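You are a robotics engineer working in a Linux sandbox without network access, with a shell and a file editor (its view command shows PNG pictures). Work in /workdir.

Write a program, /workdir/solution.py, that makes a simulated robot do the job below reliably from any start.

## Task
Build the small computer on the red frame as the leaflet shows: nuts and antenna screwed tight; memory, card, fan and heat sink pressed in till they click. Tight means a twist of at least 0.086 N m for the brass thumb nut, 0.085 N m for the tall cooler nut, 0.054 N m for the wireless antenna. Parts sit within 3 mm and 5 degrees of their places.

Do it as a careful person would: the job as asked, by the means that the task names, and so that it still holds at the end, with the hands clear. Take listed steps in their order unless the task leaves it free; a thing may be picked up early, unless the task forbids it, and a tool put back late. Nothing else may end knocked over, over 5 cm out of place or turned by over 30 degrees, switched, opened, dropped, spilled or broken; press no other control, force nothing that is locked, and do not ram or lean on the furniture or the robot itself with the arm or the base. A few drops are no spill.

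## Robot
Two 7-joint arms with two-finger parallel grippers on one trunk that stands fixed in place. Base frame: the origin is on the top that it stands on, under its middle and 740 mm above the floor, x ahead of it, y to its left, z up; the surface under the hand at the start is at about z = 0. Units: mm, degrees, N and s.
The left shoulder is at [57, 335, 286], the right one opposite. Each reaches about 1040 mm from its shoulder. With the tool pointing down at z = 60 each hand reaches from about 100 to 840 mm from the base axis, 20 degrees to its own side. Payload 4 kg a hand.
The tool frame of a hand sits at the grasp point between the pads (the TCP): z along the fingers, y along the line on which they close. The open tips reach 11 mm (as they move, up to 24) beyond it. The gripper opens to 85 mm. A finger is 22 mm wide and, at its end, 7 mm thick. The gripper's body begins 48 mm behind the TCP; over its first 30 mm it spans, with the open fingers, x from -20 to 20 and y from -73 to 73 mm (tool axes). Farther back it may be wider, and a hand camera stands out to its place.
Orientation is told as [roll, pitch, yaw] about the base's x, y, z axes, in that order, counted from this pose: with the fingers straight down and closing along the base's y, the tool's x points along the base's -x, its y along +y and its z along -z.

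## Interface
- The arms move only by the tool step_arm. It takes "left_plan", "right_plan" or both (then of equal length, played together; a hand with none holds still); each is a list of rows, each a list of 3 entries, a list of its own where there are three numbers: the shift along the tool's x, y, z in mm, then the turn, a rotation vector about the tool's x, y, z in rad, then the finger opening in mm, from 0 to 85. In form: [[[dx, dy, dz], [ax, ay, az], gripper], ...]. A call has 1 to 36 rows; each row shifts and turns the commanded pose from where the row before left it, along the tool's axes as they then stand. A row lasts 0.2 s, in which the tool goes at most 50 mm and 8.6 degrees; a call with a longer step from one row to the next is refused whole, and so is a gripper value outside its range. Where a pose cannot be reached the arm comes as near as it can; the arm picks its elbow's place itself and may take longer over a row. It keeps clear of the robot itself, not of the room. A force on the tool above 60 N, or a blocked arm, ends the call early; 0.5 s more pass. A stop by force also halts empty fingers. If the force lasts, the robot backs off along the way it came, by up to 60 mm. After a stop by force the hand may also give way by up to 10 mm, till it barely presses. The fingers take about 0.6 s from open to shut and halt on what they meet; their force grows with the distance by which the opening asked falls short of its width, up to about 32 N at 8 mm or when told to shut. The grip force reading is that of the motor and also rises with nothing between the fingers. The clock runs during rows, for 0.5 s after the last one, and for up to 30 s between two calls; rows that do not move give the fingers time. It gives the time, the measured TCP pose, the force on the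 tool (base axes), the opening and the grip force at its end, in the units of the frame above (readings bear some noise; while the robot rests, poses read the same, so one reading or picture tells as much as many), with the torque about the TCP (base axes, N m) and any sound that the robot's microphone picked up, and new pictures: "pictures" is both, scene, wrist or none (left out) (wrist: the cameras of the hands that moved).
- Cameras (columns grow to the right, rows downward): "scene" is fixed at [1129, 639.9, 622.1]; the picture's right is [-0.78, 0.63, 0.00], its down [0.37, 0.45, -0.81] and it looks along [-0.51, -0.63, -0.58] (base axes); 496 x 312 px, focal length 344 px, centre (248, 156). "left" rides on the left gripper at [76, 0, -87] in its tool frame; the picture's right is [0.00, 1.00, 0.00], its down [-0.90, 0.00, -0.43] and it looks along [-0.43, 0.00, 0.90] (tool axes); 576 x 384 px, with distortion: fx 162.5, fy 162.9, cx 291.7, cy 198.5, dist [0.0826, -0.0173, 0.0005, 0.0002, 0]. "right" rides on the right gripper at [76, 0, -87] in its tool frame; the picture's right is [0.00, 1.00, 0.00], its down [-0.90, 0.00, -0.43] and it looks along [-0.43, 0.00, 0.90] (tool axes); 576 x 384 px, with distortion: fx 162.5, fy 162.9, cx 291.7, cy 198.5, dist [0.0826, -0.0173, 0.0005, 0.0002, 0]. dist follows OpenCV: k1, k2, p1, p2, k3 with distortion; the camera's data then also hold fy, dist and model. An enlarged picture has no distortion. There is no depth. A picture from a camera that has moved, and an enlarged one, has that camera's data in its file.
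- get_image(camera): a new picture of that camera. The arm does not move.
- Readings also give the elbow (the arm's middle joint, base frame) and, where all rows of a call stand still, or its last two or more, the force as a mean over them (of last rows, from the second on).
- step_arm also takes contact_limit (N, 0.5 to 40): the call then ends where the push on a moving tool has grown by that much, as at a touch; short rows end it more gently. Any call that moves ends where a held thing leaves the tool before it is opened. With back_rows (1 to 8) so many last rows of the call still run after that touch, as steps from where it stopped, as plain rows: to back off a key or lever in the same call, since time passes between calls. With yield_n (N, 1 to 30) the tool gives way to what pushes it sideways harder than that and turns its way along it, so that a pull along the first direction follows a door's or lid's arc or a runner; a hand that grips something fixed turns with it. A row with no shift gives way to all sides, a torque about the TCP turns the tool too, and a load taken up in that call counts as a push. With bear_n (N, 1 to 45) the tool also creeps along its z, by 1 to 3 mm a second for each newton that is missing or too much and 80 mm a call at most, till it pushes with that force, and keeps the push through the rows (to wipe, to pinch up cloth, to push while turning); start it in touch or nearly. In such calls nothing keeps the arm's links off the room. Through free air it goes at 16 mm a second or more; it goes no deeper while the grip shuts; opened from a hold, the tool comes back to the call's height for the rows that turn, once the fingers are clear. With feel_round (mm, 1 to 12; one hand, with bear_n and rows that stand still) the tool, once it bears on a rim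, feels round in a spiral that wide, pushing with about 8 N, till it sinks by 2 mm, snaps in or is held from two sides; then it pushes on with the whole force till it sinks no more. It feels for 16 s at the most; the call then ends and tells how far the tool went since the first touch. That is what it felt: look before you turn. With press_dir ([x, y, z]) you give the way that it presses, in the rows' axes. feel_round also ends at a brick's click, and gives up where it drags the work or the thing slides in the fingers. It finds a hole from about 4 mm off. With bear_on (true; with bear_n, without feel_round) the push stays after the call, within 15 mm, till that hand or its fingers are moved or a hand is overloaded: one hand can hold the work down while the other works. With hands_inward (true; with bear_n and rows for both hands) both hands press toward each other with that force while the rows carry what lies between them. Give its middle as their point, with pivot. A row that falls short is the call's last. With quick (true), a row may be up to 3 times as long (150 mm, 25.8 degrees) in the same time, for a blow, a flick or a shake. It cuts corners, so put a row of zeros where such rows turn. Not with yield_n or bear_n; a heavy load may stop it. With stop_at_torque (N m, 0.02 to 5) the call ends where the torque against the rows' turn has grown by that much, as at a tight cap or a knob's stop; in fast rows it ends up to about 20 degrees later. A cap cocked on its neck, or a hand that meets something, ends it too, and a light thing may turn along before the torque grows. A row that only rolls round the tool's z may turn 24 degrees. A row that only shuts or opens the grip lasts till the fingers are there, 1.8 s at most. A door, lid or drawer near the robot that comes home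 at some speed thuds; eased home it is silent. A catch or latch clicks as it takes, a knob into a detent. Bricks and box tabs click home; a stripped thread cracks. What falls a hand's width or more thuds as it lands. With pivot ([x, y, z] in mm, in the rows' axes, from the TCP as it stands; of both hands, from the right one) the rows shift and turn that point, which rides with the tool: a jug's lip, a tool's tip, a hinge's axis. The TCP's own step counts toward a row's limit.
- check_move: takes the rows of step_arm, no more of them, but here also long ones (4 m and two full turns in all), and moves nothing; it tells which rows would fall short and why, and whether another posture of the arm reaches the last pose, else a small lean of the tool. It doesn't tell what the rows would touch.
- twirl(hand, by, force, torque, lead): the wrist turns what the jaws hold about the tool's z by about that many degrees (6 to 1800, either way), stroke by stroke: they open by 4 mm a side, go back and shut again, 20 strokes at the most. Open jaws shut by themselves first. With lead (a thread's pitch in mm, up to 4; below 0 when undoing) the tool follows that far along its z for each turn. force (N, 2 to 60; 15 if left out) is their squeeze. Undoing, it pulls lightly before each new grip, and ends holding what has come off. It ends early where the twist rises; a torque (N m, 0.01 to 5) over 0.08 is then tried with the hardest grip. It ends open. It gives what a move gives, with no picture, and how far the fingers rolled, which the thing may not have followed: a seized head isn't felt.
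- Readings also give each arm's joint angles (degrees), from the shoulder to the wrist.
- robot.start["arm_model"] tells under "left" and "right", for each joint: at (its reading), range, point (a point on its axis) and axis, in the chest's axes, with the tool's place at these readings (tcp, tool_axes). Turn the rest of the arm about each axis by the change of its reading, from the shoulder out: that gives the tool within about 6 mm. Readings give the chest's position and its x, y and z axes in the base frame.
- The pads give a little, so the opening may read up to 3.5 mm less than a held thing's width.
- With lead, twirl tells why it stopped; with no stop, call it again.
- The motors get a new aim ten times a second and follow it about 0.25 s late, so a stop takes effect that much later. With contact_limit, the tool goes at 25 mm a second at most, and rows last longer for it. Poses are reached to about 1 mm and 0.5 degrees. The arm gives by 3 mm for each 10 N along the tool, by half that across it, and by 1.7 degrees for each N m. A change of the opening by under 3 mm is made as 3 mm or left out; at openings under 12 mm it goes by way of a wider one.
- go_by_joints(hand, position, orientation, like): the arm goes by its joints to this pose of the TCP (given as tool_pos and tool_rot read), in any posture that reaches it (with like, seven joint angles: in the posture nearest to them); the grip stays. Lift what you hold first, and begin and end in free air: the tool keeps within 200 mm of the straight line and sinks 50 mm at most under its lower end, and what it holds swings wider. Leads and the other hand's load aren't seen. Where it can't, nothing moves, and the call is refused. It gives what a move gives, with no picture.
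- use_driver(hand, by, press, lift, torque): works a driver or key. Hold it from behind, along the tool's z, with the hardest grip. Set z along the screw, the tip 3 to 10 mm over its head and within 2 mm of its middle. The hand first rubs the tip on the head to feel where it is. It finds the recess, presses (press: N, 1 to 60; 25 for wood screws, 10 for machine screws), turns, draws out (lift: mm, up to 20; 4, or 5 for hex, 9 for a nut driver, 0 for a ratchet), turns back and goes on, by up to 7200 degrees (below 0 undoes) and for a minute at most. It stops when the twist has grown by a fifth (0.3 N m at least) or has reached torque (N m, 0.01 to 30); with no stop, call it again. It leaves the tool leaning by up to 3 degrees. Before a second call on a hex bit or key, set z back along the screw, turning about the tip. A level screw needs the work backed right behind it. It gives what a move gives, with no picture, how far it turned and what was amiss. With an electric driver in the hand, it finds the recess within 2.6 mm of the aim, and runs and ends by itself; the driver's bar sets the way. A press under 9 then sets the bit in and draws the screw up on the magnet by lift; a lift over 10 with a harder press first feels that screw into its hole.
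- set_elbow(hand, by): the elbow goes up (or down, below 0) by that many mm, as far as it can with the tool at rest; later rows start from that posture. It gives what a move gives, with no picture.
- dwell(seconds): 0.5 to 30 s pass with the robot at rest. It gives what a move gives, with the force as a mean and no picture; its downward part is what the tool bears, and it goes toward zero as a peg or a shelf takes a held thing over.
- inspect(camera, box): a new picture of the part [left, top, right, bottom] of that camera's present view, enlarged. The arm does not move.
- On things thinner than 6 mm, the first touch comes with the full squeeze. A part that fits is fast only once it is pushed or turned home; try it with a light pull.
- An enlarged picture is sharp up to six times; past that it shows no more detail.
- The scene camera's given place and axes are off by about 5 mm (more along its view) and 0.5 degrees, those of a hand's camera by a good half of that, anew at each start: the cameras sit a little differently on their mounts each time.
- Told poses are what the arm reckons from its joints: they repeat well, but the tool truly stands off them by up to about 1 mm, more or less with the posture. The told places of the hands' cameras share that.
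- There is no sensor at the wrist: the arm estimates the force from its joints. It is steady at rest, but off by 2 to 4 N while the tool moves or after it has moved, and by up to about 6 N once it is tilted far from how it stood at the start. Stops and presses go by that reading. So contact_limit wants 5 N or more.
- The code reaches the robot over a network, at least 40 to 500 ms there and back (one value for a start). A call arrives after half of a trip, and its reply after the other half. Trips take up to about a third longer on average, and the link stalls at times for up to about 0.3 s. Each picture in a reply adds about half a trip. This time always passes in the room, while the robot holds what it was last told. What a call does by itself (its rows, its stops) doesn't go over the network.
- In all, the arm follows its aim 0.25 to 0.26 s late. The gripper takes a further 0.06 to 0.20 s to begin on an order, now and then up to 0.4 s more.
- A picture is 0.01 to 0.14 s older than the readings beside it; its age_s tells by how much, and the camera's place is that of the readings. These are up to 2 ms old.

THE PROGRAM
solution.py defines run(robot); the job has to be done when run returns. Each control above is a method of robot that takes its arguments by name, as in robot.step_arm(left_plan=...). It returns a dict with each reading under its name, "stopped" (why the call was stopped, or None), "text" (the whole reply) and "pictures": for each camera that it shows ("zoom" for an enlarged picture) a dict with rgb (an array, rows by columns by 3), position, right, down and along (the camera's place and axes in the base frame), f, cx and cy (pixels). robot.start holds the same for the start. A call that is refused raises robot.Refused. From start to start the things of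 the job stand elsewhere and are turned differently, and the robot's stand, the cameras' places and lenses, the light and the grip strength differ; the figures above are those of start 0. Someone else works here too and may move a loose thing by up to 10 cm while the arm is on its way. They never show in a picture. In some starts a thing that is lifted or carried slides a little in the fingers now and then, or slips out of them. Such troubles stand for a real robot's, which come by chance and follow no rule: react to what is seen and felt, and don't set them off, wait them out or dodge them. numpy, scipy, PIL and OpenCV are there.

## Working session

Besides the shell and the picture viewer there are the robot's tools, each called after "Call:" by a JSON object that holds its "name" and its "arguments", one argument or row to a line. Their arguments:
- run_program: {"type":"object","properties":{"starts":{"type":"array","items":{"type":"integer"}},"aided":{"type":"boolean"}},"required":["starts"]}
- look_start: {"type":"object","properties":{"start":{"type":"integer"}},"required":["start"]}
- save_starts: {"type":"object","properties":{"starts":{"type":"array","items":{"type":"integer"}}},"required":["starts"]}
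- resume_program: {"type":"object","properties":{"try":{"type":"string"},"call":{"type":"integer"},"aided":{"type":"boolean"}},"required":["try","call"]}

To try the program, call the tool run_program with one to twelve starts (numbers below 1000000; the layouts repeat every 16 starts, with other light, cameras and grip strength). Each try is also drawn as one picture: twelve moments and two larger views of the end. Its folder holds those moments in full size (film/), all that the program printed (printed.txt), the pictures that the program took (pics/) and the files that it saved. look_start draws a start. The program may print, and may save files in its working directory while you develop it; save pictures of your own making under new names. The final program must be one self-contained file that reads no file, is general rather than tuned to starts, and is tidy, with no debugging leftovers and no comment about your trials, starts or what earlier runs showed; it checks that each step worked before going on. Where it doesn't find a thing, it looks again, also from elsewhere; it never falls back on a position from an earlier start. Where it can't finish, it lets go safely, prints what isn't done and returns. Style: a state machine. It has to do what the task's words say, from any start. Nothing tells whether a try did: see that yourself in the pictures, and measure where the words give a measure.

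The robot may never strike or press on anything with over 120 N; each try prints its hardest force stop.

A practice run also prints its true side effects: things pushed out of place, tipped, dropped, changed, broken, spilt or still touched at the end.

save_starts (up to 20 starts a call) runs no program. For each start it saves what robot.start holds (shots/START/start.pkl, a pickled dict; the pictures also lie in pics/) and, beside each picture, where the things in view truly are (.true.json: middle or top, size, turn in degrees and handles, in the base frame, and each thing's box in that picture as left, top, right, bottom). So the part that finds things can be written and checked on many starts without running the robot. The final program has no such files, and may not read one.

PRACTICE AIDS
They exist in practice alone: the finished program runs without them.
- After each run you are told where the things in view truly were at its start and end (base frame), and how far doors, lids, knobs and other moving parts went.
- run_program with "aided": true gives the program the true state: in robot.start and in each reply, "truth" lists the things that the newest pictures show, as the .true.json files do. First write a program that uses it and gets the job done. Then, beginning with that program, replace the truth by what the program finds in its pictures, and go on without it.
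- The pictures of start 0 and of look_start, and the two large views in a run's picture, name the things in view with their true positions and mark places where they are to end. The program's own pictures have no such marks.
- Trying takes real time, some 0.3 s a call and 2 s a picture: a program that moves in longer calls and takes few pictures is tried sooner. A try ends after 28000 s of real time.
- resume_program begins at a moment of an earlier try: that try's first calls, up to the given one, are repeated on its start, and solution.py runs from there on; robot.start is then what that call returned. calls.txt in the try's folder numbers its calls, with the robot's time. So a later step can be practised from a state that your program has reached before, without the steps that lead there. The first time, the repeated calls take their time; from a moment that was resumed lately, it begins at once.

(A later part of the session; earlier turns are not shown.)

Call:
{"name": "run_program", "arguments": {
  "starts": [48,50,51,53,54,59,60,61,63],
  "aided": true
}}

```text
start 48: the program ran to its end; ended at 2139 s after 1167 calls; force stops 0; side effects: none; picture: runs/018_start48/film.png
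truly, at the start (base frame, mm): small power supply middle [750.0, 300.0, 26.0], turned 90.0 degrees; mini motherboard middle [725.0, -295.0, 46.0], turned 90.0 degrees; processor chip middle [780.0, 370.0, 19.0], turned 90.0 degrees; copper cooler block middle [565.0, -380.0, 19.0], turned 90.0 degrees; storage drive middle [540.0, 200.0, 56.0], turned 90.0 degrees; storage drive middle [540.0, 305.0, 56.0], turned 90.0 degrees; brass thumb nut middle [476.0, 220.0, 8.0], turned 112.0 degrees; brass thumb nut middle [694.0, 355.0, 14.0], turned 140.0 degrees; tall cooler nut middle [535.0, 45.0, 25.0], turned 90.0 degrees; tall cooler nut middle [535.0, 105.0, 25.0], turned 90.0 degrees; memory module middle [735.0, 180.0, 25.0], turned 90.0 degrees; memory module middle [735.0, 225.0, 25.0], turned 90.0 degrees; cooler fan middle [522.0, -300.0, 14.0], turned 119.0 degrees; chipset heat sink middle [533.0, -203.0, 15.0], turned 71.0 degrees; slim graphics card middle [535.0, -75.0, 38.0], turned 90.0 degrees; wireless antenna middle [595.0, 375.0, 35.0], turned 90.0 degrees
truly, at the end (base frame, mm): small power supply middle [637.0, 99.0, 34.0], turned 82.0 degrees; mini motherboard middle [660.0, -54.0, 44.0], turned 82.0 degrees; processor chip middle [621.0, 315.0, 9.0], turned 90.0 degrees; copper cooler block middle [636.0, -55.0, 47.0], turned 82.0 degrees; storage drive middle [367.0, 226.0, 4.0], turned 82.0 degrees; storage drive middle [720.0, 88.0, 64.0], turned 83.0 degrees; brass thumb nut middle [576.0, -118.0, 34.0], turned -62.0 degrees; brass thumb nut middle [744.0, 1.0, 33.0], turned 4.0 degrees; tall cooler nut middle [589.0, -23.0, 32.0], turned 82.0 degrees; tall cooler nut middle [587.0, -241.0, 25.0], turned 26.0 degrees; memory module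 middle [649.0, -19.0, 50.0], turned 82.0 degrees; memory module middle [736.0, 225.0, 25.0], turned 90.0 degrees; cooler fan middle [636.0, -55.0, 64.0], turned 82.0 degrees; chipset heat sink middle [691.0, -98.0, 35.0], turned 81.0 degrees; slim graphics card middle [725.0, -72.0, 58.0], turned 82.0 degrees; wireless antenna middle [573.0, -98.0, 32.0], turned 70.0 degrees
de, -2.6 mm high and 0 degrees off
brass thumb nut, pick: the fingers met something
brass thumb nut, verify: it is not to be seen in its place
brass thumb nut, pick: there is no way to take it to its place
SKIPPED brass thumb nut
processor, pick: there is no way to take it to its place
processor, pick: there is no way to take it to its place
processor, pick: there is no way to take it to its place
processor, pick: there is no way to take it to its place
processor, pick: there is no way to take it to its place
SKIPPED processor
tall cooler nut, seat: it went down beside its thread
tall cooler nut, seat: it went down beside its thread
tall cooler nut, seat: it went down beside its thread
tall cooler nut, line_up: the frame is not where it was
tall cooler nut, verify: it is not to be seen in its place
SKIPPED tall cooler nut
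tall cooler nut, locate: it is gone from where it was
tall cooler nut, verify: it is not to be seen in its place
tall cooler nut, locate: it is gone from where it was
tall cooler nut, seat: it went down beside its thread
tall cooler nut, seat: it went down beside its thread
SKIPPED tall cooler nut
memory module, verify: it sits 6.9 mm aside, 7.5 mm high and 27 degrees off
memory module, pick: there is no way to take it to its place
memory module, pick: there is no way to take it to its place
memory module, pick: there is no way to take it to its place
memory module, pick: there is no way to take it to its place
SKIPPED memory module
memory module, pick: there is no way to take it to its place
memory module, pick: there is no way to take it to its place
memory module, pick: there is no way to take it to its place
memory module, pick: there is no way to take it to its place
memory module, pick: there is no way to take it to its place
SKIPPED memory module
antenna, verify: it is not to be seen in its place
antenna, locate: it is gone from where it was
antenna, choose: it is nowhere to be seen
antenna, pick: there is no way to take it to its place
antenna, pick: there is no way to take it to its place
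SKIPPED antenna
drive, seat: it does not go in
drive, seat: it does not go in
drive, carry: it cannot be put anywhere as it is held
drive, carry: it cannot be put anywhere as it is held
drive, carry: it cannot be put anywhere as it is held
SKIPPED drive
drive, verify: it sits 2.8 mm aside, -4.4 mm high and 0 degrees off
drive, seat: it does not go in
drive, seat: it does not go in
The computer is built.
t 2139 real 3929 cpu 321 rss 275 pics 501

start 50: the program ran to its end; ended at 1621 s after 594 calls; force stops 0; side effects: none; picture: runs/018_start50/film.png
truly, at the start (base frame, mm): small power supply middle [700.0, 250.0, 26.0], turned 90.0 degrees; mini motherboard middle [675.0, -345.0, 46.0], turned 90.0 degrees; processor chip middle [730.0, 320.0, 19.0], turned 90.0 degrees; copper cooler block middle [515.0, -430.0, 19.0], turned 90.0 degrees; storage drive middle [490.0, 150.0, 56.0], turned 90.0 degrees; storage drive middle [490.0, 255.0, 56.0], turned 90.0 degrees; brass thumb nut middle [442.0, 258.0, 7.0], turned -94.0 degrees; tall cooler nut middle [485.0, -5.0, 25.0], turned 90.0 degrees; tall cooler nut middle [485.0, 55.0, 25.0], turned 90.0 degrees; memory module middle [685.0, 130.0, 25.0], turned 90.0 degrees; memory module middle [685.0, 175.0, 25.0], turned 90.0 degrees; cooler fan middle [449.0, -343.0, 12.0], turned -89.0 degrees; chipset heat sink middle [509.0, -118.0, 15.0], turned 172.0 degrees; slim graphics card middle [469.0, -209.0, 14.0], turned 3.0 degrees; wireless antenna middle [545.0, 325.0, 35.0], turned 90.0 degrees; computer leaflet middle [284.0, 11.0, 133.0], turned 92.0 degrees
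truly, at the end (base frame, mm): small power supply middle [592.0, 77.0, 34.0], turned 89.0 degrees; mini motherboard middle [635.0, -72.0, 44.0], turned 90.0 degrees; processor chip middle [609.0, -76.0, 32.0], turned 90.0 degrees; copper cooler block middle [611.0, -77.0, 48.0], turned 90.0 degrees; storage drive middle [717.0, 76.0, 64.0], turned 90.0 degrees; storage drive middle [677.0, 77.0, 64.0], turned 90.0 degrees; brass thumb nut middle [559.0, -146.0, 34.0], turned -14.0 degrees; tall cooler nut middle [650.0, -77.0, 56.0], turned -19.0 degrees; tall cooler nut middle [570.0, -77.0, 57.0], turned -56.0 degrees; memory module middle [622.0, -26.0, 45.0], turned 90.0 degrees; memory module middle [622.0, -2.0, 45.0], turned 90.0 degrees; cooler fan middle [611.0, -77.0, 64.0], turned -89.0 degrees; chipset heat sink middle [671.0, -112.0, 35.0], turned -90.0 degrees; slim graphics card middle [701.0, -82.0, 58.0], turned 90.0 degrees; wireless antenna middle [604.0, -146.0, 85.0], turned 143.0 degrees; black video plug middle [389.0, -550.0, 6.0], turned 0.0 degrees
motherboard, line_up: the right arm did not arrive (stopped in row 8 (right hand): the arm was blocked; the commanded pose is now the measured one)
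motherboard, recover: it slipped out of the fingers
processor, pick: the fingers did not shut on it
The computer is built.
t 1621 real 3348 cpu 172 rss 211 pics 192

start 51: the program ran to its end; ended at 1626 s after 601 calls; force stops 0; side effects: none; picture: runs/018_start51/film.png
truly, at the start (base frame, mm): small power supply middle [677.0, 392.0, 26.0], turned 19.0 degrees; mini motherboard middle [725.0, -295.0, 46.0], turned 90.0 degrees; processor chip middle [780.0, 370.0, 19.0], turned 90.0 degrees; copper cooler block middle [565.0, -380.0, 19.0], turned 90.0 degrees; storage drive middle [540.0, 200.0, 56.0], turned 90.0 degrees; storage drive middle [540.0, 305.0, 56.0], turned 90.0 degrees; brass thumb nut middle [816.0, 266.0, 14.0], turned -167.0 degrees; brass thumb nut middle [545.0, 403.0, 14.0], turned -20.0 degrees; tall cooler nut middle [535.0, 45.0, 25.0], turned 90.0 degrees; tall cooler nut middle [535.0, 105.0, 25.0], turned 90.0 degrees; memory module middle [735.0, 180.0, 25.0], turned 90.0 degrees; memory module middle [735.0, 225.0, 25.0], turned 90.0 degrees; cooler fan middle [602.0, -300.0, 14.0], turned -88.0 degrees; chipset heat sink middle [500.0, -315.0, 13.0], turned -5.0 degrees; slim graphics card middle [479.0, -219.0, 8.0], turned -89.0 degrees; wireless antenna middle [595.0, 375.0, 35.0], turned 90.0 degrees
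truly, at the end (base frame, mm): small power supply middle [643.0, 84.0, 34.0], turned 90.0 degrees; mini motherboard middle [684.0, -65.0, 44.0], turned 90.0 degrees; processor chip middle [659.0, -70.0, 32.0], turned 90.0 degrees; copper cooler block middle [660.0, -71.0, 48.0], turned 90.0 degrees; storage drive middle [767.0, 83.0, 64.0], turned 90.0 degrees; storage drive middle [727.0, 83.0, 64.0], turned 90.0 degrees; brass thumb nut middle [608.0, -139.0, 34.0], turned 173.0 degrees; brass thumb nut middle [759.0, 10.0, 34.0], turned -11.0 degrees; tall cooler nut middle [699.0, -70.0, 56.0], turned -116.0 degrees; tall cooler nut middle [619.0, -70.0, 57.0], turned -40.0 degrees; memory module middle [671.0, -19.0, 45.0], turned 90.0 degrees; memory module middle [672.0, 5.0, 45.0], turned 90.0 degrees; cooler fan middle [660.0, -71.0, 64.0], turned -91.0 degrees; chipset heat sink middle [720.0, -105.0, 35.0], turned 90.0 degrees; slim graphics card middle [411.0, -360.0, 8.0], turned 23.0 degrees; wireless antenna middle [654.0, -139.0, 85.0], turned -6.0 degrees
heat sink, pick: it is not where it was
processor, pick: the fingers did not shut on it
graphics card, pass_on: the other hand does not see it
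graphics card, pass_on: the other hand does not see it
graphics card, pass_on: the other hand does not see it
graphics card, pass_on: the other hand does not see it
graphics card, pass_on: the other hand does not see it
SKIPPED graphics card
The computer is built.
t 1626 real 3333 cpu 151 rss 213 pics 193

start 53: the program ran to its end; ended at 1675 s after 637 calls; force stops 0; side effects: none; picture: runs/018_start53/film.png
truly, at the start (base frame, mm): small power supply middle [750.0, 300.0, 26.0], turned 90.0 degrees; mini motherboard middle [725.0, -295.0, 46.0], turned 90.0 degrees; processor chip middle [780.0, 370.0, 19.0], turned 90.0 degrees; copper cooler block middle [565.0, -380.0, 19.0], turned 90.0 degrees; storage drive middle [540.0, 200.0, 56.0], turned 90.0 degrees; storage drive middle [540.0, 305.0, 56.0], turned 90.0 degrees; brass thumb nut middle [677.0, 303.0, 14.0], turned -85.0 degrees; brass thumb nut middle [840.0, 300.0, 7.0], turned 91.0 degrees; tall cooler nut middle [535.0, 45.0, 25.0], turned 90.0 degrees; tall cooler nut middle [535.0, 105.0, 25.0], turned 90.0 degrees; memory module middle [735.0, 180.0, 25.0], turned 90.0 degrees; memory module middle [735.0, 225.0, 25.0], turned 90.0 degrees; cooler fan middle [501.0, -232.0, 13.0], turned 155.0 degrees; chipset heat sink middle [576.0, -297.0, 15.0], turned -61.0 degrees; slim graphics card middle [497.0, -118.0, 36.0], turned 63.0 degrees; wireless antenna middle [595.0, 375.0, 35.0], turned 90.0 degrees
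truly, at the end (base frame, mm): small power supply middle [643.0, 83.0, 34.0], turned 90.0 degrees; mini motherboard middle [685.0, -66.0, 43.0], turned 90.0 degrees; processor chip middle [579.0, -257.0, 9.0], turned 135.0 degrees; copper cooler block middle [660.0, -70.0, 47.0], turned 90.0 degrees; storage drive middle [767.0, 82.0, 64.0], turned 89.0 degrees; storage drive middle [727.0, 82.0, 64.0], turned 90.0 degrees; brass thumb nut middle [609.0, -140.0, 34.0], turned -142.0 degrees; tall cooler nut middle [700.0, -71.0, 55.0], turned 19.0 degrees; tall cooler nut middle [620.0, -70.0, 55.0], turned 134.0 degrees; memory module middle [672.0, -20.0, 45.0], turned 89.0 degrees; memory module middle [672.0, 4.0, 45.0], turned 90.0 degrees; cooler fan middle [660.0, -70.0, 64.0], turned -180.0 degrees; chipset heat sink middle [721.0, -106.0, 35.0], turned 90.0 degrees; slim graphics card middle [752.0, -76.0, 58.0], turned 90.0 degrees; wireless antenna middle [655.0, -140.0, 85.0], turned 128.0 degrees; black video plug middle [401.0, -500.0, 6.0], turned 0.0 degrees
processor, seat: it slipped out of the fingers
processor, pick: the fingers did not shut on it
processor, seat: it slipped out of the fingers
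processor, pick: the fingers did not shut on it
processor, pick: the fingers did not shut on it
SKIPPED processor
The computer is built.
t 1675 real 3182 cpu 159 rss 211 pics 206

start 54: the program ran to its end; ended at 1664 s after 556 calls; force stops 0; side effects: none; picture: runs/018_start54/film.png
truly, at the start (base frame, mm): small power supply middle [700.0, 250.0, 26.0], turned 90.0 degrees; mini motherboard middle [675.0, -345.0, 46.0], turned 90.0 degrees; processor chip middle [730.0, 320.0, 19.0], turned 90.0 degrees; copper cooler block middle [515.0, -430.0, 19.0], turned 90.0 degrees; storage drive middle [490.0, 150.0, 56.0], turned 90.0 degrees; storage drive middle [490.0, 255.0, 56.0], turned 90.0 degrees; brass thumb nut middle [442.0, 239.0, 7.0], turned 80.0 degrees; brass thumb nut middle [566.0, 370.0, 7.0], turned 177.0 degrees; tall cooler nut middle [485.0, -5.0, 25.0], turned 90.0 degrees; tall cooler nut middle [485.0, 55.0, 25.0], turned 90.0 degrees; memory module middle [685.0, 130.0, 25.0], turned 90.0 degrees; memory module middle [685.0, 175.0, 25.0], turned 90.0 degrees; cooler fan middle [400.0, -378.0, 8.0], turned -79.0 degrees; chipset heat sink middle [419.0, -160.0, 9.0], turned -177.0 degrees; slim graphics card middle [462.0, -260.0, 14.0], turned 83.0 degrees; wireless antenna middle [545.0, 325.0, 35.0], turned 90.0 degrees
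truly, at the end (base frame, mm): small power supply middle [594.0, 32.0, 34.0], turned 90.0 degrees; mini motherboard middle [636.0, -116.0, 44.0], turned 90.0 degrees; processor chip middle [610.0, -120.0, 32.0], turned 90.0 degrees; copper cooler block middle [612.0, -120.0, 48.0], turned 89.0 degrees; storage drive middle [718.0, 32.0, 64.0], turned 90.0 degrees; storage drive middle [678.0, 32.0, 64.0], turned 90.0 degrees; brass thumb nut middle [560.0, -190.0, 34.0], turned -148.0 degrees; brass thumb nut middle [710.0, -41.0, 34.0], turned -36.0 degrees; tall cooler nut middle [651.0, -121.0, 56.0], turned 161.0 degrees; tall cooler nut middle [571.0, -120.0, 57.0], turned 121.0 degrees; memory module middle [623.0, -70.0, 45.0], turned 90.0 degrees; memory module middle [623.0, -45.0, 45.0], turned 90.0 degrees; cooler fan middle [612.0, -120.0, 64.0], turned -90.0 degrees; chipset heat sink middle [672.0, -156.0, 35.0], turned -90.0 degrees; slim graphics card middle [703.0, -126.0, 58.0], turned 90.0 degrees; wireless antenna middle [606.0, -190.0, 85.0], turned -30.0 degrees
tall cooler nut, line_up: it slipped out of the fingers
The computer is built.
t 1664 real 3326 cpu 150 rss 218 pics 180

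start 59: the program ran to its end; ended at 949 s after 360 calls; force stops 0; side effects: none; picture: runs/018_start59/film.png
truly, at the start (base frame, mm): small power supply middle [750.0, 300.0, 26.0], turned 90.0 degrees; mini motherboard middle [725.0, -295.0, 46.0], turned 90.0 degrees; processor chip middle [780.0, 370.0, 19.0], turned 90.0 degrees; copper cooler block middle [565.0, -380.0, 19.0], turned 90.0 degrees; storage drive middle [540.0, 200.0, 56.0], turned 90.0 degrees; storage drive middle [540.0, 305.0, 56.0], turned 90.0 degrees; brass thumb nut middle [482.0, 416.0, 8.0], turned 113.0 degrees; brass thumb nut middle [547.0, 388.0, 14.0], turned 140.0 degrees; tall cooler nut middle [535.0, 45.0, 25.0], turned 90.0 degrees; tall cooler nut middle [535.0, 105.0, 25.0], turned 90.0 degrees; memory module middle [735.0, 180.0, 25.0], turned 90.0 degrees; memory module middle [735.0, 225.0, 25.0], turned 90.0 degrees; cooler fan middle [497.0, -278.0, 12.0], turned -33.0 degrees; chipset heat sink middle [615.0, -321.0, 15.0], turned -13.0 degrees; slim graphics card middle [468.0, -140.0, 16.0], turned -103.0 degrees; wireless antenna middle [595.0, 375.0, 35.0], turned 90.0 degrees
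truly, at the end (base frame, mm): small power supply middle [750.0, 300.0, 26.0], turned 90.0 degrees; mini motherboard middle [683.0, -66.0, 44.0], turned 90.0 degrees; processor chip middle [658.0, -65.0, 33.0], turned 86.0 degrees; copper cooler block middle [658.0, -72.0, 49.0], turned 89.0 degrees; storage drive middle [540.0, 200.0, 56.0], turned 90.0 degrees; storage drive middle [540.0, 305.0, 56.0], turned 90.0 degrees; brass thumb nut middle [758.0, 9.0, 34.0], turned 119.0 degrees; brass thumb nut middle [607.0, -140.0, 34.0], turned 128.0 degrees; tall cooler nut middle [535.0, 45.0, 25.0], turned 90.0 degrees; tall cooler nut middle [535.0, 105.0, 25.0], turned 90.0 degrees; memory module middle [735.0, 180.0, 25.0], turned 90.0 degrees; memory module middle [735.0, 225.0, 25.0], turned 90.0 degrees; cooler fan middle [496.0, -278.0, 12.0], turned -32.0 degrees; chipset heat sink middle [719.0, -106.0, 35.0], turned 91.0 degrees; slim graphics card middle [468.0, -141.0, 13.0], turned -102.0 degrees; wireless antenna middle [595.0, 375.0, 35.0], turned 90.0 degrees
processor, pick: the fingers did not shut on it
processor, line_up: it slipped out of the fingers
processor, line_up: it slipped out of the fingers
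processor, pick: there is no way to take it to its place
processor, pick: there is no way to take it to its place
SKIPPED processor
cooler, seat: it does not go in
cooler, verify: it sits 1.1 mm aside, 2.1 mm high and 5 degrees off
cooler, seat: it does not go in
cooler, verify: it sits 0.8 mm aside, 1.1 mm high and 4 degrees off
cooler, verify: it sits 0.1 mm aside, 1.3 mm high and 4 degrees off
Not done: cooler, tall cooler nut, tall cooler nut, fan, memory module, memory module, antenna, graphics card, drive, drive, power supply.
t 949 real 2525 cpu 102 rss 210 pics 130

start 60: the program ran to its end; ended at 1795 s after 556 calls; force stops 0; side effects: none; picture: runs/018_start60/film.png
truly, at the start (base frame, mm): small power supply middle [600.0, 350.0, 26.0], turned 90.0 degrees; mini motherboard middle [575.0, -245.0, 46.0], turned 90.0 degrees; processor chip middle [630.0, 420.0, 19.0], turned 90.0 degrees; copper cooler block middle [415.0, -330.0, 19.0], turned 90.0 degrees; storage drive middle [390.0, 250.0, 56.0], turned 90.0 degrees; storage drive middle [390.0, 355.0, 56.0], turned 90.0 degrees; brass thumb nut middle [448.0, 479.0, 8.0], turned -174.0 degrees; brass thumb nut middle [375.0, 426.0, 14.0], turned 112.0 degrees; tall cooler nut middle [385.0, 95.0, 25.0], turned 90.0 degrees; tall cooler nut middle [385.0, 155.0, 25.0], turned 90.0 degrees; memory module middle [585.0, 230.0, 25.0], turned 90.0 degrees; memory module middle [585.0, 275.0, 25.0], turned 90.0 degrees; cooler fan middle [448.0, -258.0, 14.0], turned -108.0 degrees; chipset heat sink middle [303.0, -271.0, 9.0], turned -83.0 degrees; slim graphics card middle [342.0, -114.0, 13.0], turned -81.0 degrees; wireless antenna middle [445.0, 425.0, 35.0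], turned 90.0 degrees
truly, at the end (base frame, mm): small power supply middle [493.0, 132.0, 34.0], turned 90.0 degrees; mini motherboard middle [536.0, -16.0, 43.0], turned 90.0 degrees; processor chip middle [603.0, 421.0, 15.0], turned 90.0 degrees; copper cooler block middle [510.0, -21.0, 47.0], turned 90.0 degrees; storage drive middle [617.0, 133.0, 64.0], turned 90.0 degrees; storage drive middle [577.0, 133.0, 64.0], turned -90.0 degrees; brass thumb nut middle [610.0, 60.0, 34.0], turned 85.0 degrees; brass thumb nut middle [460.0, -91.0, 34.0], turned -10.0 degrees; tall cooler nut middle [551.0, -21.0, 55.0], turned -34.0 degrees; tall cooler nut middle [471.0, -21.0, 55.0], turned -38.0 degrees; memory module middle [523.0, 30.0, 45.0], turned 90.0 degrees; memory module middle [523.0, 54.0, 45.0], turned 90.0 degrees; cooler fan middle [510.0, -21.0, 64.0], turned -90.0 degrees; chipset heat sink middle [572.0, -56.0, 35.0], turned -90.0 degrees; slim graphics card middle [602.0, -26.0, 58.0], turned 90.0 degrees; wireless antenna middle [506.0, -90.0, 85.0], turned 86.0 degrees
processor, pick: the fingers did not shut on it
processor, pick: the fingers did not shut on it
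processor, pick: there is no way to take it to its place
processor, pick: there is no way to take it to its place
processor, pick: there is no way to take it to its place
SKIPPED processor
The computer is built.
t 1795 real 3453 cpu 152 rss 211 pics 179

start 61: the program ran to its end; ended at 1617 s after 673 calls; force stops 0; side effects: none; picture: runs/018_start61/film.png
truly, at the start (base frame, mm): small power supply middle [750.0, 300.0, 26.0], turned 90.0 degrees; mini motherboard middle [725.0, -295.0, 46.0], turned 90.0 degrees; processor chip middle [780.0, 370.0, 19.0], turned 90.0 degrees; copper cooler block middle [565.0, -380.0, 19.0], turned 90.0 degrees; storage drive middle [540.0, 200.0, 56.0], turned 90.0 degrees; storage drive middle [540.0, 305.0, 56.0], turned 90.0 degrees; brass thumb nut middle [488.0, 316.0, 7.0], turned -95.0 degrees; brass thumb nut middle [627.0, 424.0, 7.0], turned 177.0 degrees; tall cooler nut middle [535.0, 45.0, 25.0], turned 90.0 degrees; tall cooler nut middle [535.0, 105.0, 25.0], turned 90.0 degrees; memory module middle [735.0, 180.0, 25.0], turned 90.0 degrees; memory module middle [735.0, 225.0, 25.0], turned 90.0 degrees; cooler fan middle [597.0, -282.0, 14.0], turned -103.0 degrees; chipset heat sink middle [513.0, -174.0, 15.0], turned 167.0 degrees; slim graphics card middle [535.0, -75.0, 38.0], turned 90.0 degrees; wireless antenna middle [595.0, 375.0, 35.0], turned 90.0 degrees
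truly, at the end (base frame, mm): small power supply middle [648.0, 100.0, 34.0], turned 90.0 degrees; mini motherboard middle [690.0, -49.0, 44.0], turned 90.0 degrees; processor chip middle [664.0, -54.0, 32.0], turned 90.0 degrees; copper cooler block middle [665.0, -55.0, 48.0], turned 90.0 degrees; storage drive middle [773.0, 99.0, 64.0], turned 90.0 degrees; storage drive middle [733.0, 100.0, 64.0], turned 90.0 degrees; brass thumb nut middle [766.0, 26.0, 34.0], turned -6.0 degrees; brass thumb nut middle [627.0, 424.0, 7.0], turned 177.0 degrees; tall cooler nut middle [705.0, -54.0, 56.0], turned 153.0 degrees; tall cooler nut middle [625.0, -54.0, 57.0], turned -10.0 degrees; memory module middle [677.0, -3.0, 45.0], turned 90.0 degrees; memory module middle [677.0, 21.0, 45.0], turned 90.0 degrees; cooler fan middle [665.0, -55.0, 64.0], turned -89.0 degrees; chipset heat sink middle [726.0, -89.0, 35.0], turned 90.0 degrees; slim graphics card middle [757.0, -59.0, 58.0], turned 90.0 degrees; wireless antenna middle [660.0, -123.0, 85.0], turned 123.0 degrees
brass thumb nut, screw: the fingers met something
brass thumb nut, line_up: the frame is not where it was
brass thumb nut, recover: it slipped out of the fingers
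brass thumb nut, verify: it sits 3.4 mm aside, -0.1 mm high and 0 degrees off
brass thumb nut, seat: it went down beside its thread
SKIPPED brass thumb nut
tall cooler nut, line_up: it slipped out of the fingers
The computer is built.
t 1617 real 3416 cpu 185 rss 217 pics 223

start 63: the program ran to its end; ended at 1621 s after 545 calls; force stops 0; side effects: none; picture: runs/018_start63/film.png
truly, at the start (base frame, mm): small power supply middle [650.0, 300.0, 26.0], turned 90.0 degrees; mini motherboard middle [625.0, -295.0, 46.0], turned 90.0 degrees; processor chip middle [680.0, 370.0, 19.0], turned 90.0 degrees; copper cooler block middle [465.0, -380.0, 19.0], turned 90.0 degrees; storage drive middle [440.0, 200.0, 56.0], turned 90.0 degrees; storage drive middle [440.0, 305.0, 56.0], turned 90.0 degrees; brass thumb nut middle [420.0, 422.0, 7.0], turned 180.0 degrees; brass thumb nut middle [597.0, 428.0, 8.0], turned 122.0 degrees; tall cooler nut middle [435.0, 45.0, 25.0], turned 90.0 degrees; tall cooler nut middle [435.0, 105.0, 25.0], turned 90.0 degrees; memory module middle [635.0, 180.0, 25.0], turned 90.0 degrees; memory module middle [635.0, 225.0, 25.0], turned 90.0 degrees; cooler fan middle [399.0, -246.0, 13.0], turned -117.0 degrees; chipset heat sink middle [516.0, -217.0, 15.0], turned 102.0 degrees; slim graphics card middle [382.0, -106.0, 12.0], turned -91.0 degrees; wireless antenna middle [495.0, 375.0, 35.0], turned 90.0 degrees
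truly, at the end (base frame, mm): small power supply middle [544.0, 83.0, 34.0], turned 90.0 degrees; mini motherboard middle [585.0, -65.0, 43.0], turned 90.0 degrees; processor chip middle [560.0, -69.0, 32.0], turned 90.0 degrees; copper cooler block middle [561.0, -69.0, 48.0], turned 89.0 degrees; storage drive middle [668.0, 83.0, 64.0], turned 90.0 degrees; storage drive middle [628.0, 82.0, 64.0], turned 90.0 degrees; brass thumb nut middle [511.0, -140.0, 34.0], turned 19.0 degrees; brass thumb nut middle [661.0, 10.0, 34.0], turned 57.0 degrees; tall cooler nut middle [600.0, -70.0, 56.0], turned 173.0 degrees; tall cooler nut middle [520.0, -70.0, 57.0], turned -103.0 degrees; memory module middle [572.0, -19.0, 45.0], turned 90.0 degrees; memory module middle [573.0, 5.0, 45.0], turned 90.0 degrees; cooler fan middle [561.0, -69.0, 64.0], turned -90.0 degrees; chipset heat sink middle [621.0, -105.0, 35.0], turned 90.0 degrees; slim graphics card middle [652.0, -75.0, 58.0], turned 90.0 degrees; wireless antenna middle [555.0, -139.0, 85.0], turned -87.0 degrees
The computer is built.
t 1621 real 3477 cpu 145 rss 210 pics 171
```

```bash
cd /workdir && ls runs | tail -20 && wc -l src/*.py && tail -5 v/mem.log && cat lg.py && cat y1.py
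```

```text
016_start28
016_start29
016_start30
016_start31
017_start32
017_start34
017_start35
017_start37
017_start41
017_start44
017_start45
018_start48
018_start50
018_start51
018_start53
018_start54
018_start59
018_start60
018_start61
018_start63
   299 src/a_geom.py
   292 src/b_shapes.py
   186 src/c_view.py
   267 src/d_tint.py
   160 src/d_trace.py
   254 src/e_arm.py
   185 src/f_kinds.py
   306 src/g_plan.py
    96 src/h_find.py
   321 src/i_scout.py
   331 src/j_build.py
  2697 total
21:27:38 544 0.15
21:28:38 538 0.17
21:29:38 543 0.17
21:30:38 376 0.13
21:31:38 392 0.05
import sys,re
# lg.py run from_pattern_or_call to_call [all]
f=sys.argv[1]; a=int(sys.argv[2]) if len(sys.argv)>2 else 0; b=int(sys.argv[3]) if len(sys.argv)>3 else 9999; mode=sys.argv[4] if len(sys.argv)>4 else 'n'
import glob
f=glob.glob('/workdir/runs/*%s'%f)[-1] if '/' not in f else f
n=0
for l in open(f+'/log.txt'):
    l=l.rstrip()
    m=re.match(r'#(\d+)',l)
    if m: n=int(m.group(1))
    if not a<=n<=b or 'inspect' in l: continue
    if l.startswith('  CAND') and mode!='a': l=l[:150]
    if m and mode!='a':
        if mode=='q' and not re.search('stopped|heard|REFUSED|twirl',l): continue
        if mode=='n' and not re.search("stopped|heard|REFUSED|twirl|{| 3  ",l): continue
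    if mode=='q' and re.match(r'== (choose|carry|let_go|mount|locate|pick)',l): continue
    l=l.replace('the force on the tool changed by as much as was asked','touch').replace(' (left hand)','').replace(' (right hand)','').replace("{'contact_limit': ",'cl').replace('step_ ','').replace('stopped in row','STOP').replace(', ',' ').replace('shown-pose','sp').replace('the twist at the wrist rose to the torque asked for','TIGHT')
    l=re.sub(r' real \d+','',l); l=re.sub(r' +',' ',l).replace('[ ','[').replace('. ',' ').replace('.]',']')
    print(l[:230])

START=int(os.getcwd().split('start')[-1]) if 'start' in os.getcwd() else 0
SUBSETS=eval(open('/workdir/subsets.txt').read())
def run(robot):
    w=Watched(robot,1500,SUBSETS['minutes']); B=Builder(w); sc=B.scout; D=open('D.pkl','wb'); pics=[0]; t00=time.time()
    if START in SUBSETS: B.steps=[STEPS[k] for k in SUBSETS[START]]
    B.MOST_SETBACKS=SUBSETS.get('setbacks',7)
    look=Arm.look
    def numbered(a,box): v=look(a,box); v.n=pics[0]; pics[0]+=1; return v
    Arm.look=numbered
    def snap():
        b=B.bench; tag=lambda t:(t.kind.name if t.kind else 'leaflet' if t.shape is LEAFLET else 'holder '+next(k.name for k in KINDS if k.holder is t.shape),t.pose,b.fixtures.index(t.holder) if t.holder else None)
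        return dict(frame=b.frame.pose,mat=b.mat and b.mat.pose,fixtures=[tag(t) for t in b.fixtures],loose=[tag(t) for t in b.loose],mounted=[tag(t) for t in b.mounted])
    bare=lambda vs:[{k:x for k,x in frozen(v).items() if k!='rgb'} for v in vs]
    def record(**k): pickle.dump(dict(k,truth=w.truth,call=w.n),D); D.flush()
    def wrap(name,f): real=getattr(sc,name); setattr(sc,name,lambda *a,**k:f(real,*a,**k))
    def match(real,t,vs,**k):
        s0,p=snap(),t.pose; r=real(t,vs,**k); record(f='match',bench=s0,kind=t.kind.name,pose=p,views=bare(vs),out=t.pose,ok=r,k=k)
        w.say('  MATCH',t.kind.name,r,'pic',vs[0].n,'%.2f'%worth[0],t.middle,true_error(w,t)); return r
    def confirm(real,t,v,*a):
        s0,p=snap(),t.pose; r=real(t,v,*a); record(f='confirm',bench=s0,kind=t.kind.name,pose=p,views=bare([v]),out=t.pose,ok=r)
        w.say('  CONFIRM',r,'pic',v.n,'moved',gap(p,t.pose),true_error(w,t)); return r
    def follow(real,l,v):
        p,s=l.pose,l.marks; real(l,v); record(f='follow',kind=l.part.kind.name,pose=p,marks=s,width=l.grip.widths[0],views=bare([v]),out=l.pose)
        w.say('  FOLLOW pic',v.n,'first' if s is None else 'slid %.1f %.1f'%apart(inverse(p),inverse(l.pose)),'NO MARKS'*(l.marks is None),true_error(w,l.part))
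    def align(real,vs,pt,host=None):
        s0,p=snap(),B.bench.frame.pose; r=real(vs,pt,host); record(f='align',bench=s0,point=pt,views=bare(vs),out=B.bench.frame.pose,ok=r)
        w.say('  ALIGN',r,'pic',vs[0].n,'sup %.2f'%last[0],'by',carry(B.bench.frame.pose@inverse(p),pt)-pt,'frame',gap(np.eye(4),B.bench.frame.pose)[[0,1,2,5]],*[true_error(w,t) for t in B.bench.mounted[:1]]); return r
    def candidates(real,kind,*a,**k):
        r=real(kind,*a,**k); keep,w.truth=w.truth,list(w.seen.values()); w.say('  CAND',kind.name,[('%.2f'%c,carry(p,kind.shape.middle).round().tolist(),true_error(w,Thing(kind.shape,p,kind))[:18]) for p,c in r]); w.truth=keep; return r
    for n,f in dict(match=match,confirm=confirm,follow=follow,align=align,candidates=candidates).items(): wrap(n,f)
    last=[0]; adj=adjust
    def noted(*a): r=adj(*a); last[0]=r[1]; return r
    globals()['adjust']=noted
    worth=[0]; stl=settle
    def settled(*a): r=stl(*a); worth[0]=r[1]; return r
    globals()['settle']=settled
    def spy(name):
        real=getattr(Builder,name)
        def f(*a):
            w.say('==',name,B.steps and B.step.kind.name,'t%.0f real %.0f'%(w.t,time.time()-t00),*a[1:2]*(name=='set_back'))
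            if name=='let_go' and B.steps: w.say('  HEIGHT %.1f'%(B.part.pose[2,3]-B.bench.seat(B.step)[2,3]),'rest',B.step.rest,B.arm.heard)
            try: r=real(B,*a)
            except (Trouble,w.Refused): raise
            except Exception as e: w.say(traceback.format_exc()); print(traceback.format_exc()[-300:]); raise Trouble('BUG')
            if name=='set_back' and r is None and len(B.steps)>1 and B.step.kind not in(MOTHERBOARD,COOLER):
                print('SKIPPED',B.step.kind.name)
                try: B.unload()
                except Trouble as e: print('unload',e); return None
                B.steps.pop(0); B.setbacks=0; B.part=None; return B.choose
            return r
        f.__name__=name; setattr(B,name,f)
    for n in 'prepare survey choose locate pick carry put_down pass_on line_up seat let_go verify press screw mount set_back recover'.split(): spy(n)
    try: B.run()
    except Watchdog: print('WATCHDOG at',B.steps and B.step.kind.name,len(B.steps),'left')
    except Exception: print(traceback.format_exc()[-400:])
    import resource; print('t %.0f real %.0f cpu %.0f rss %d pics %d'%(w.t,time.time()-t00,time.process_time(),resource.getrusage(0).ru_maxrss/1e3,pics[0]))
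```

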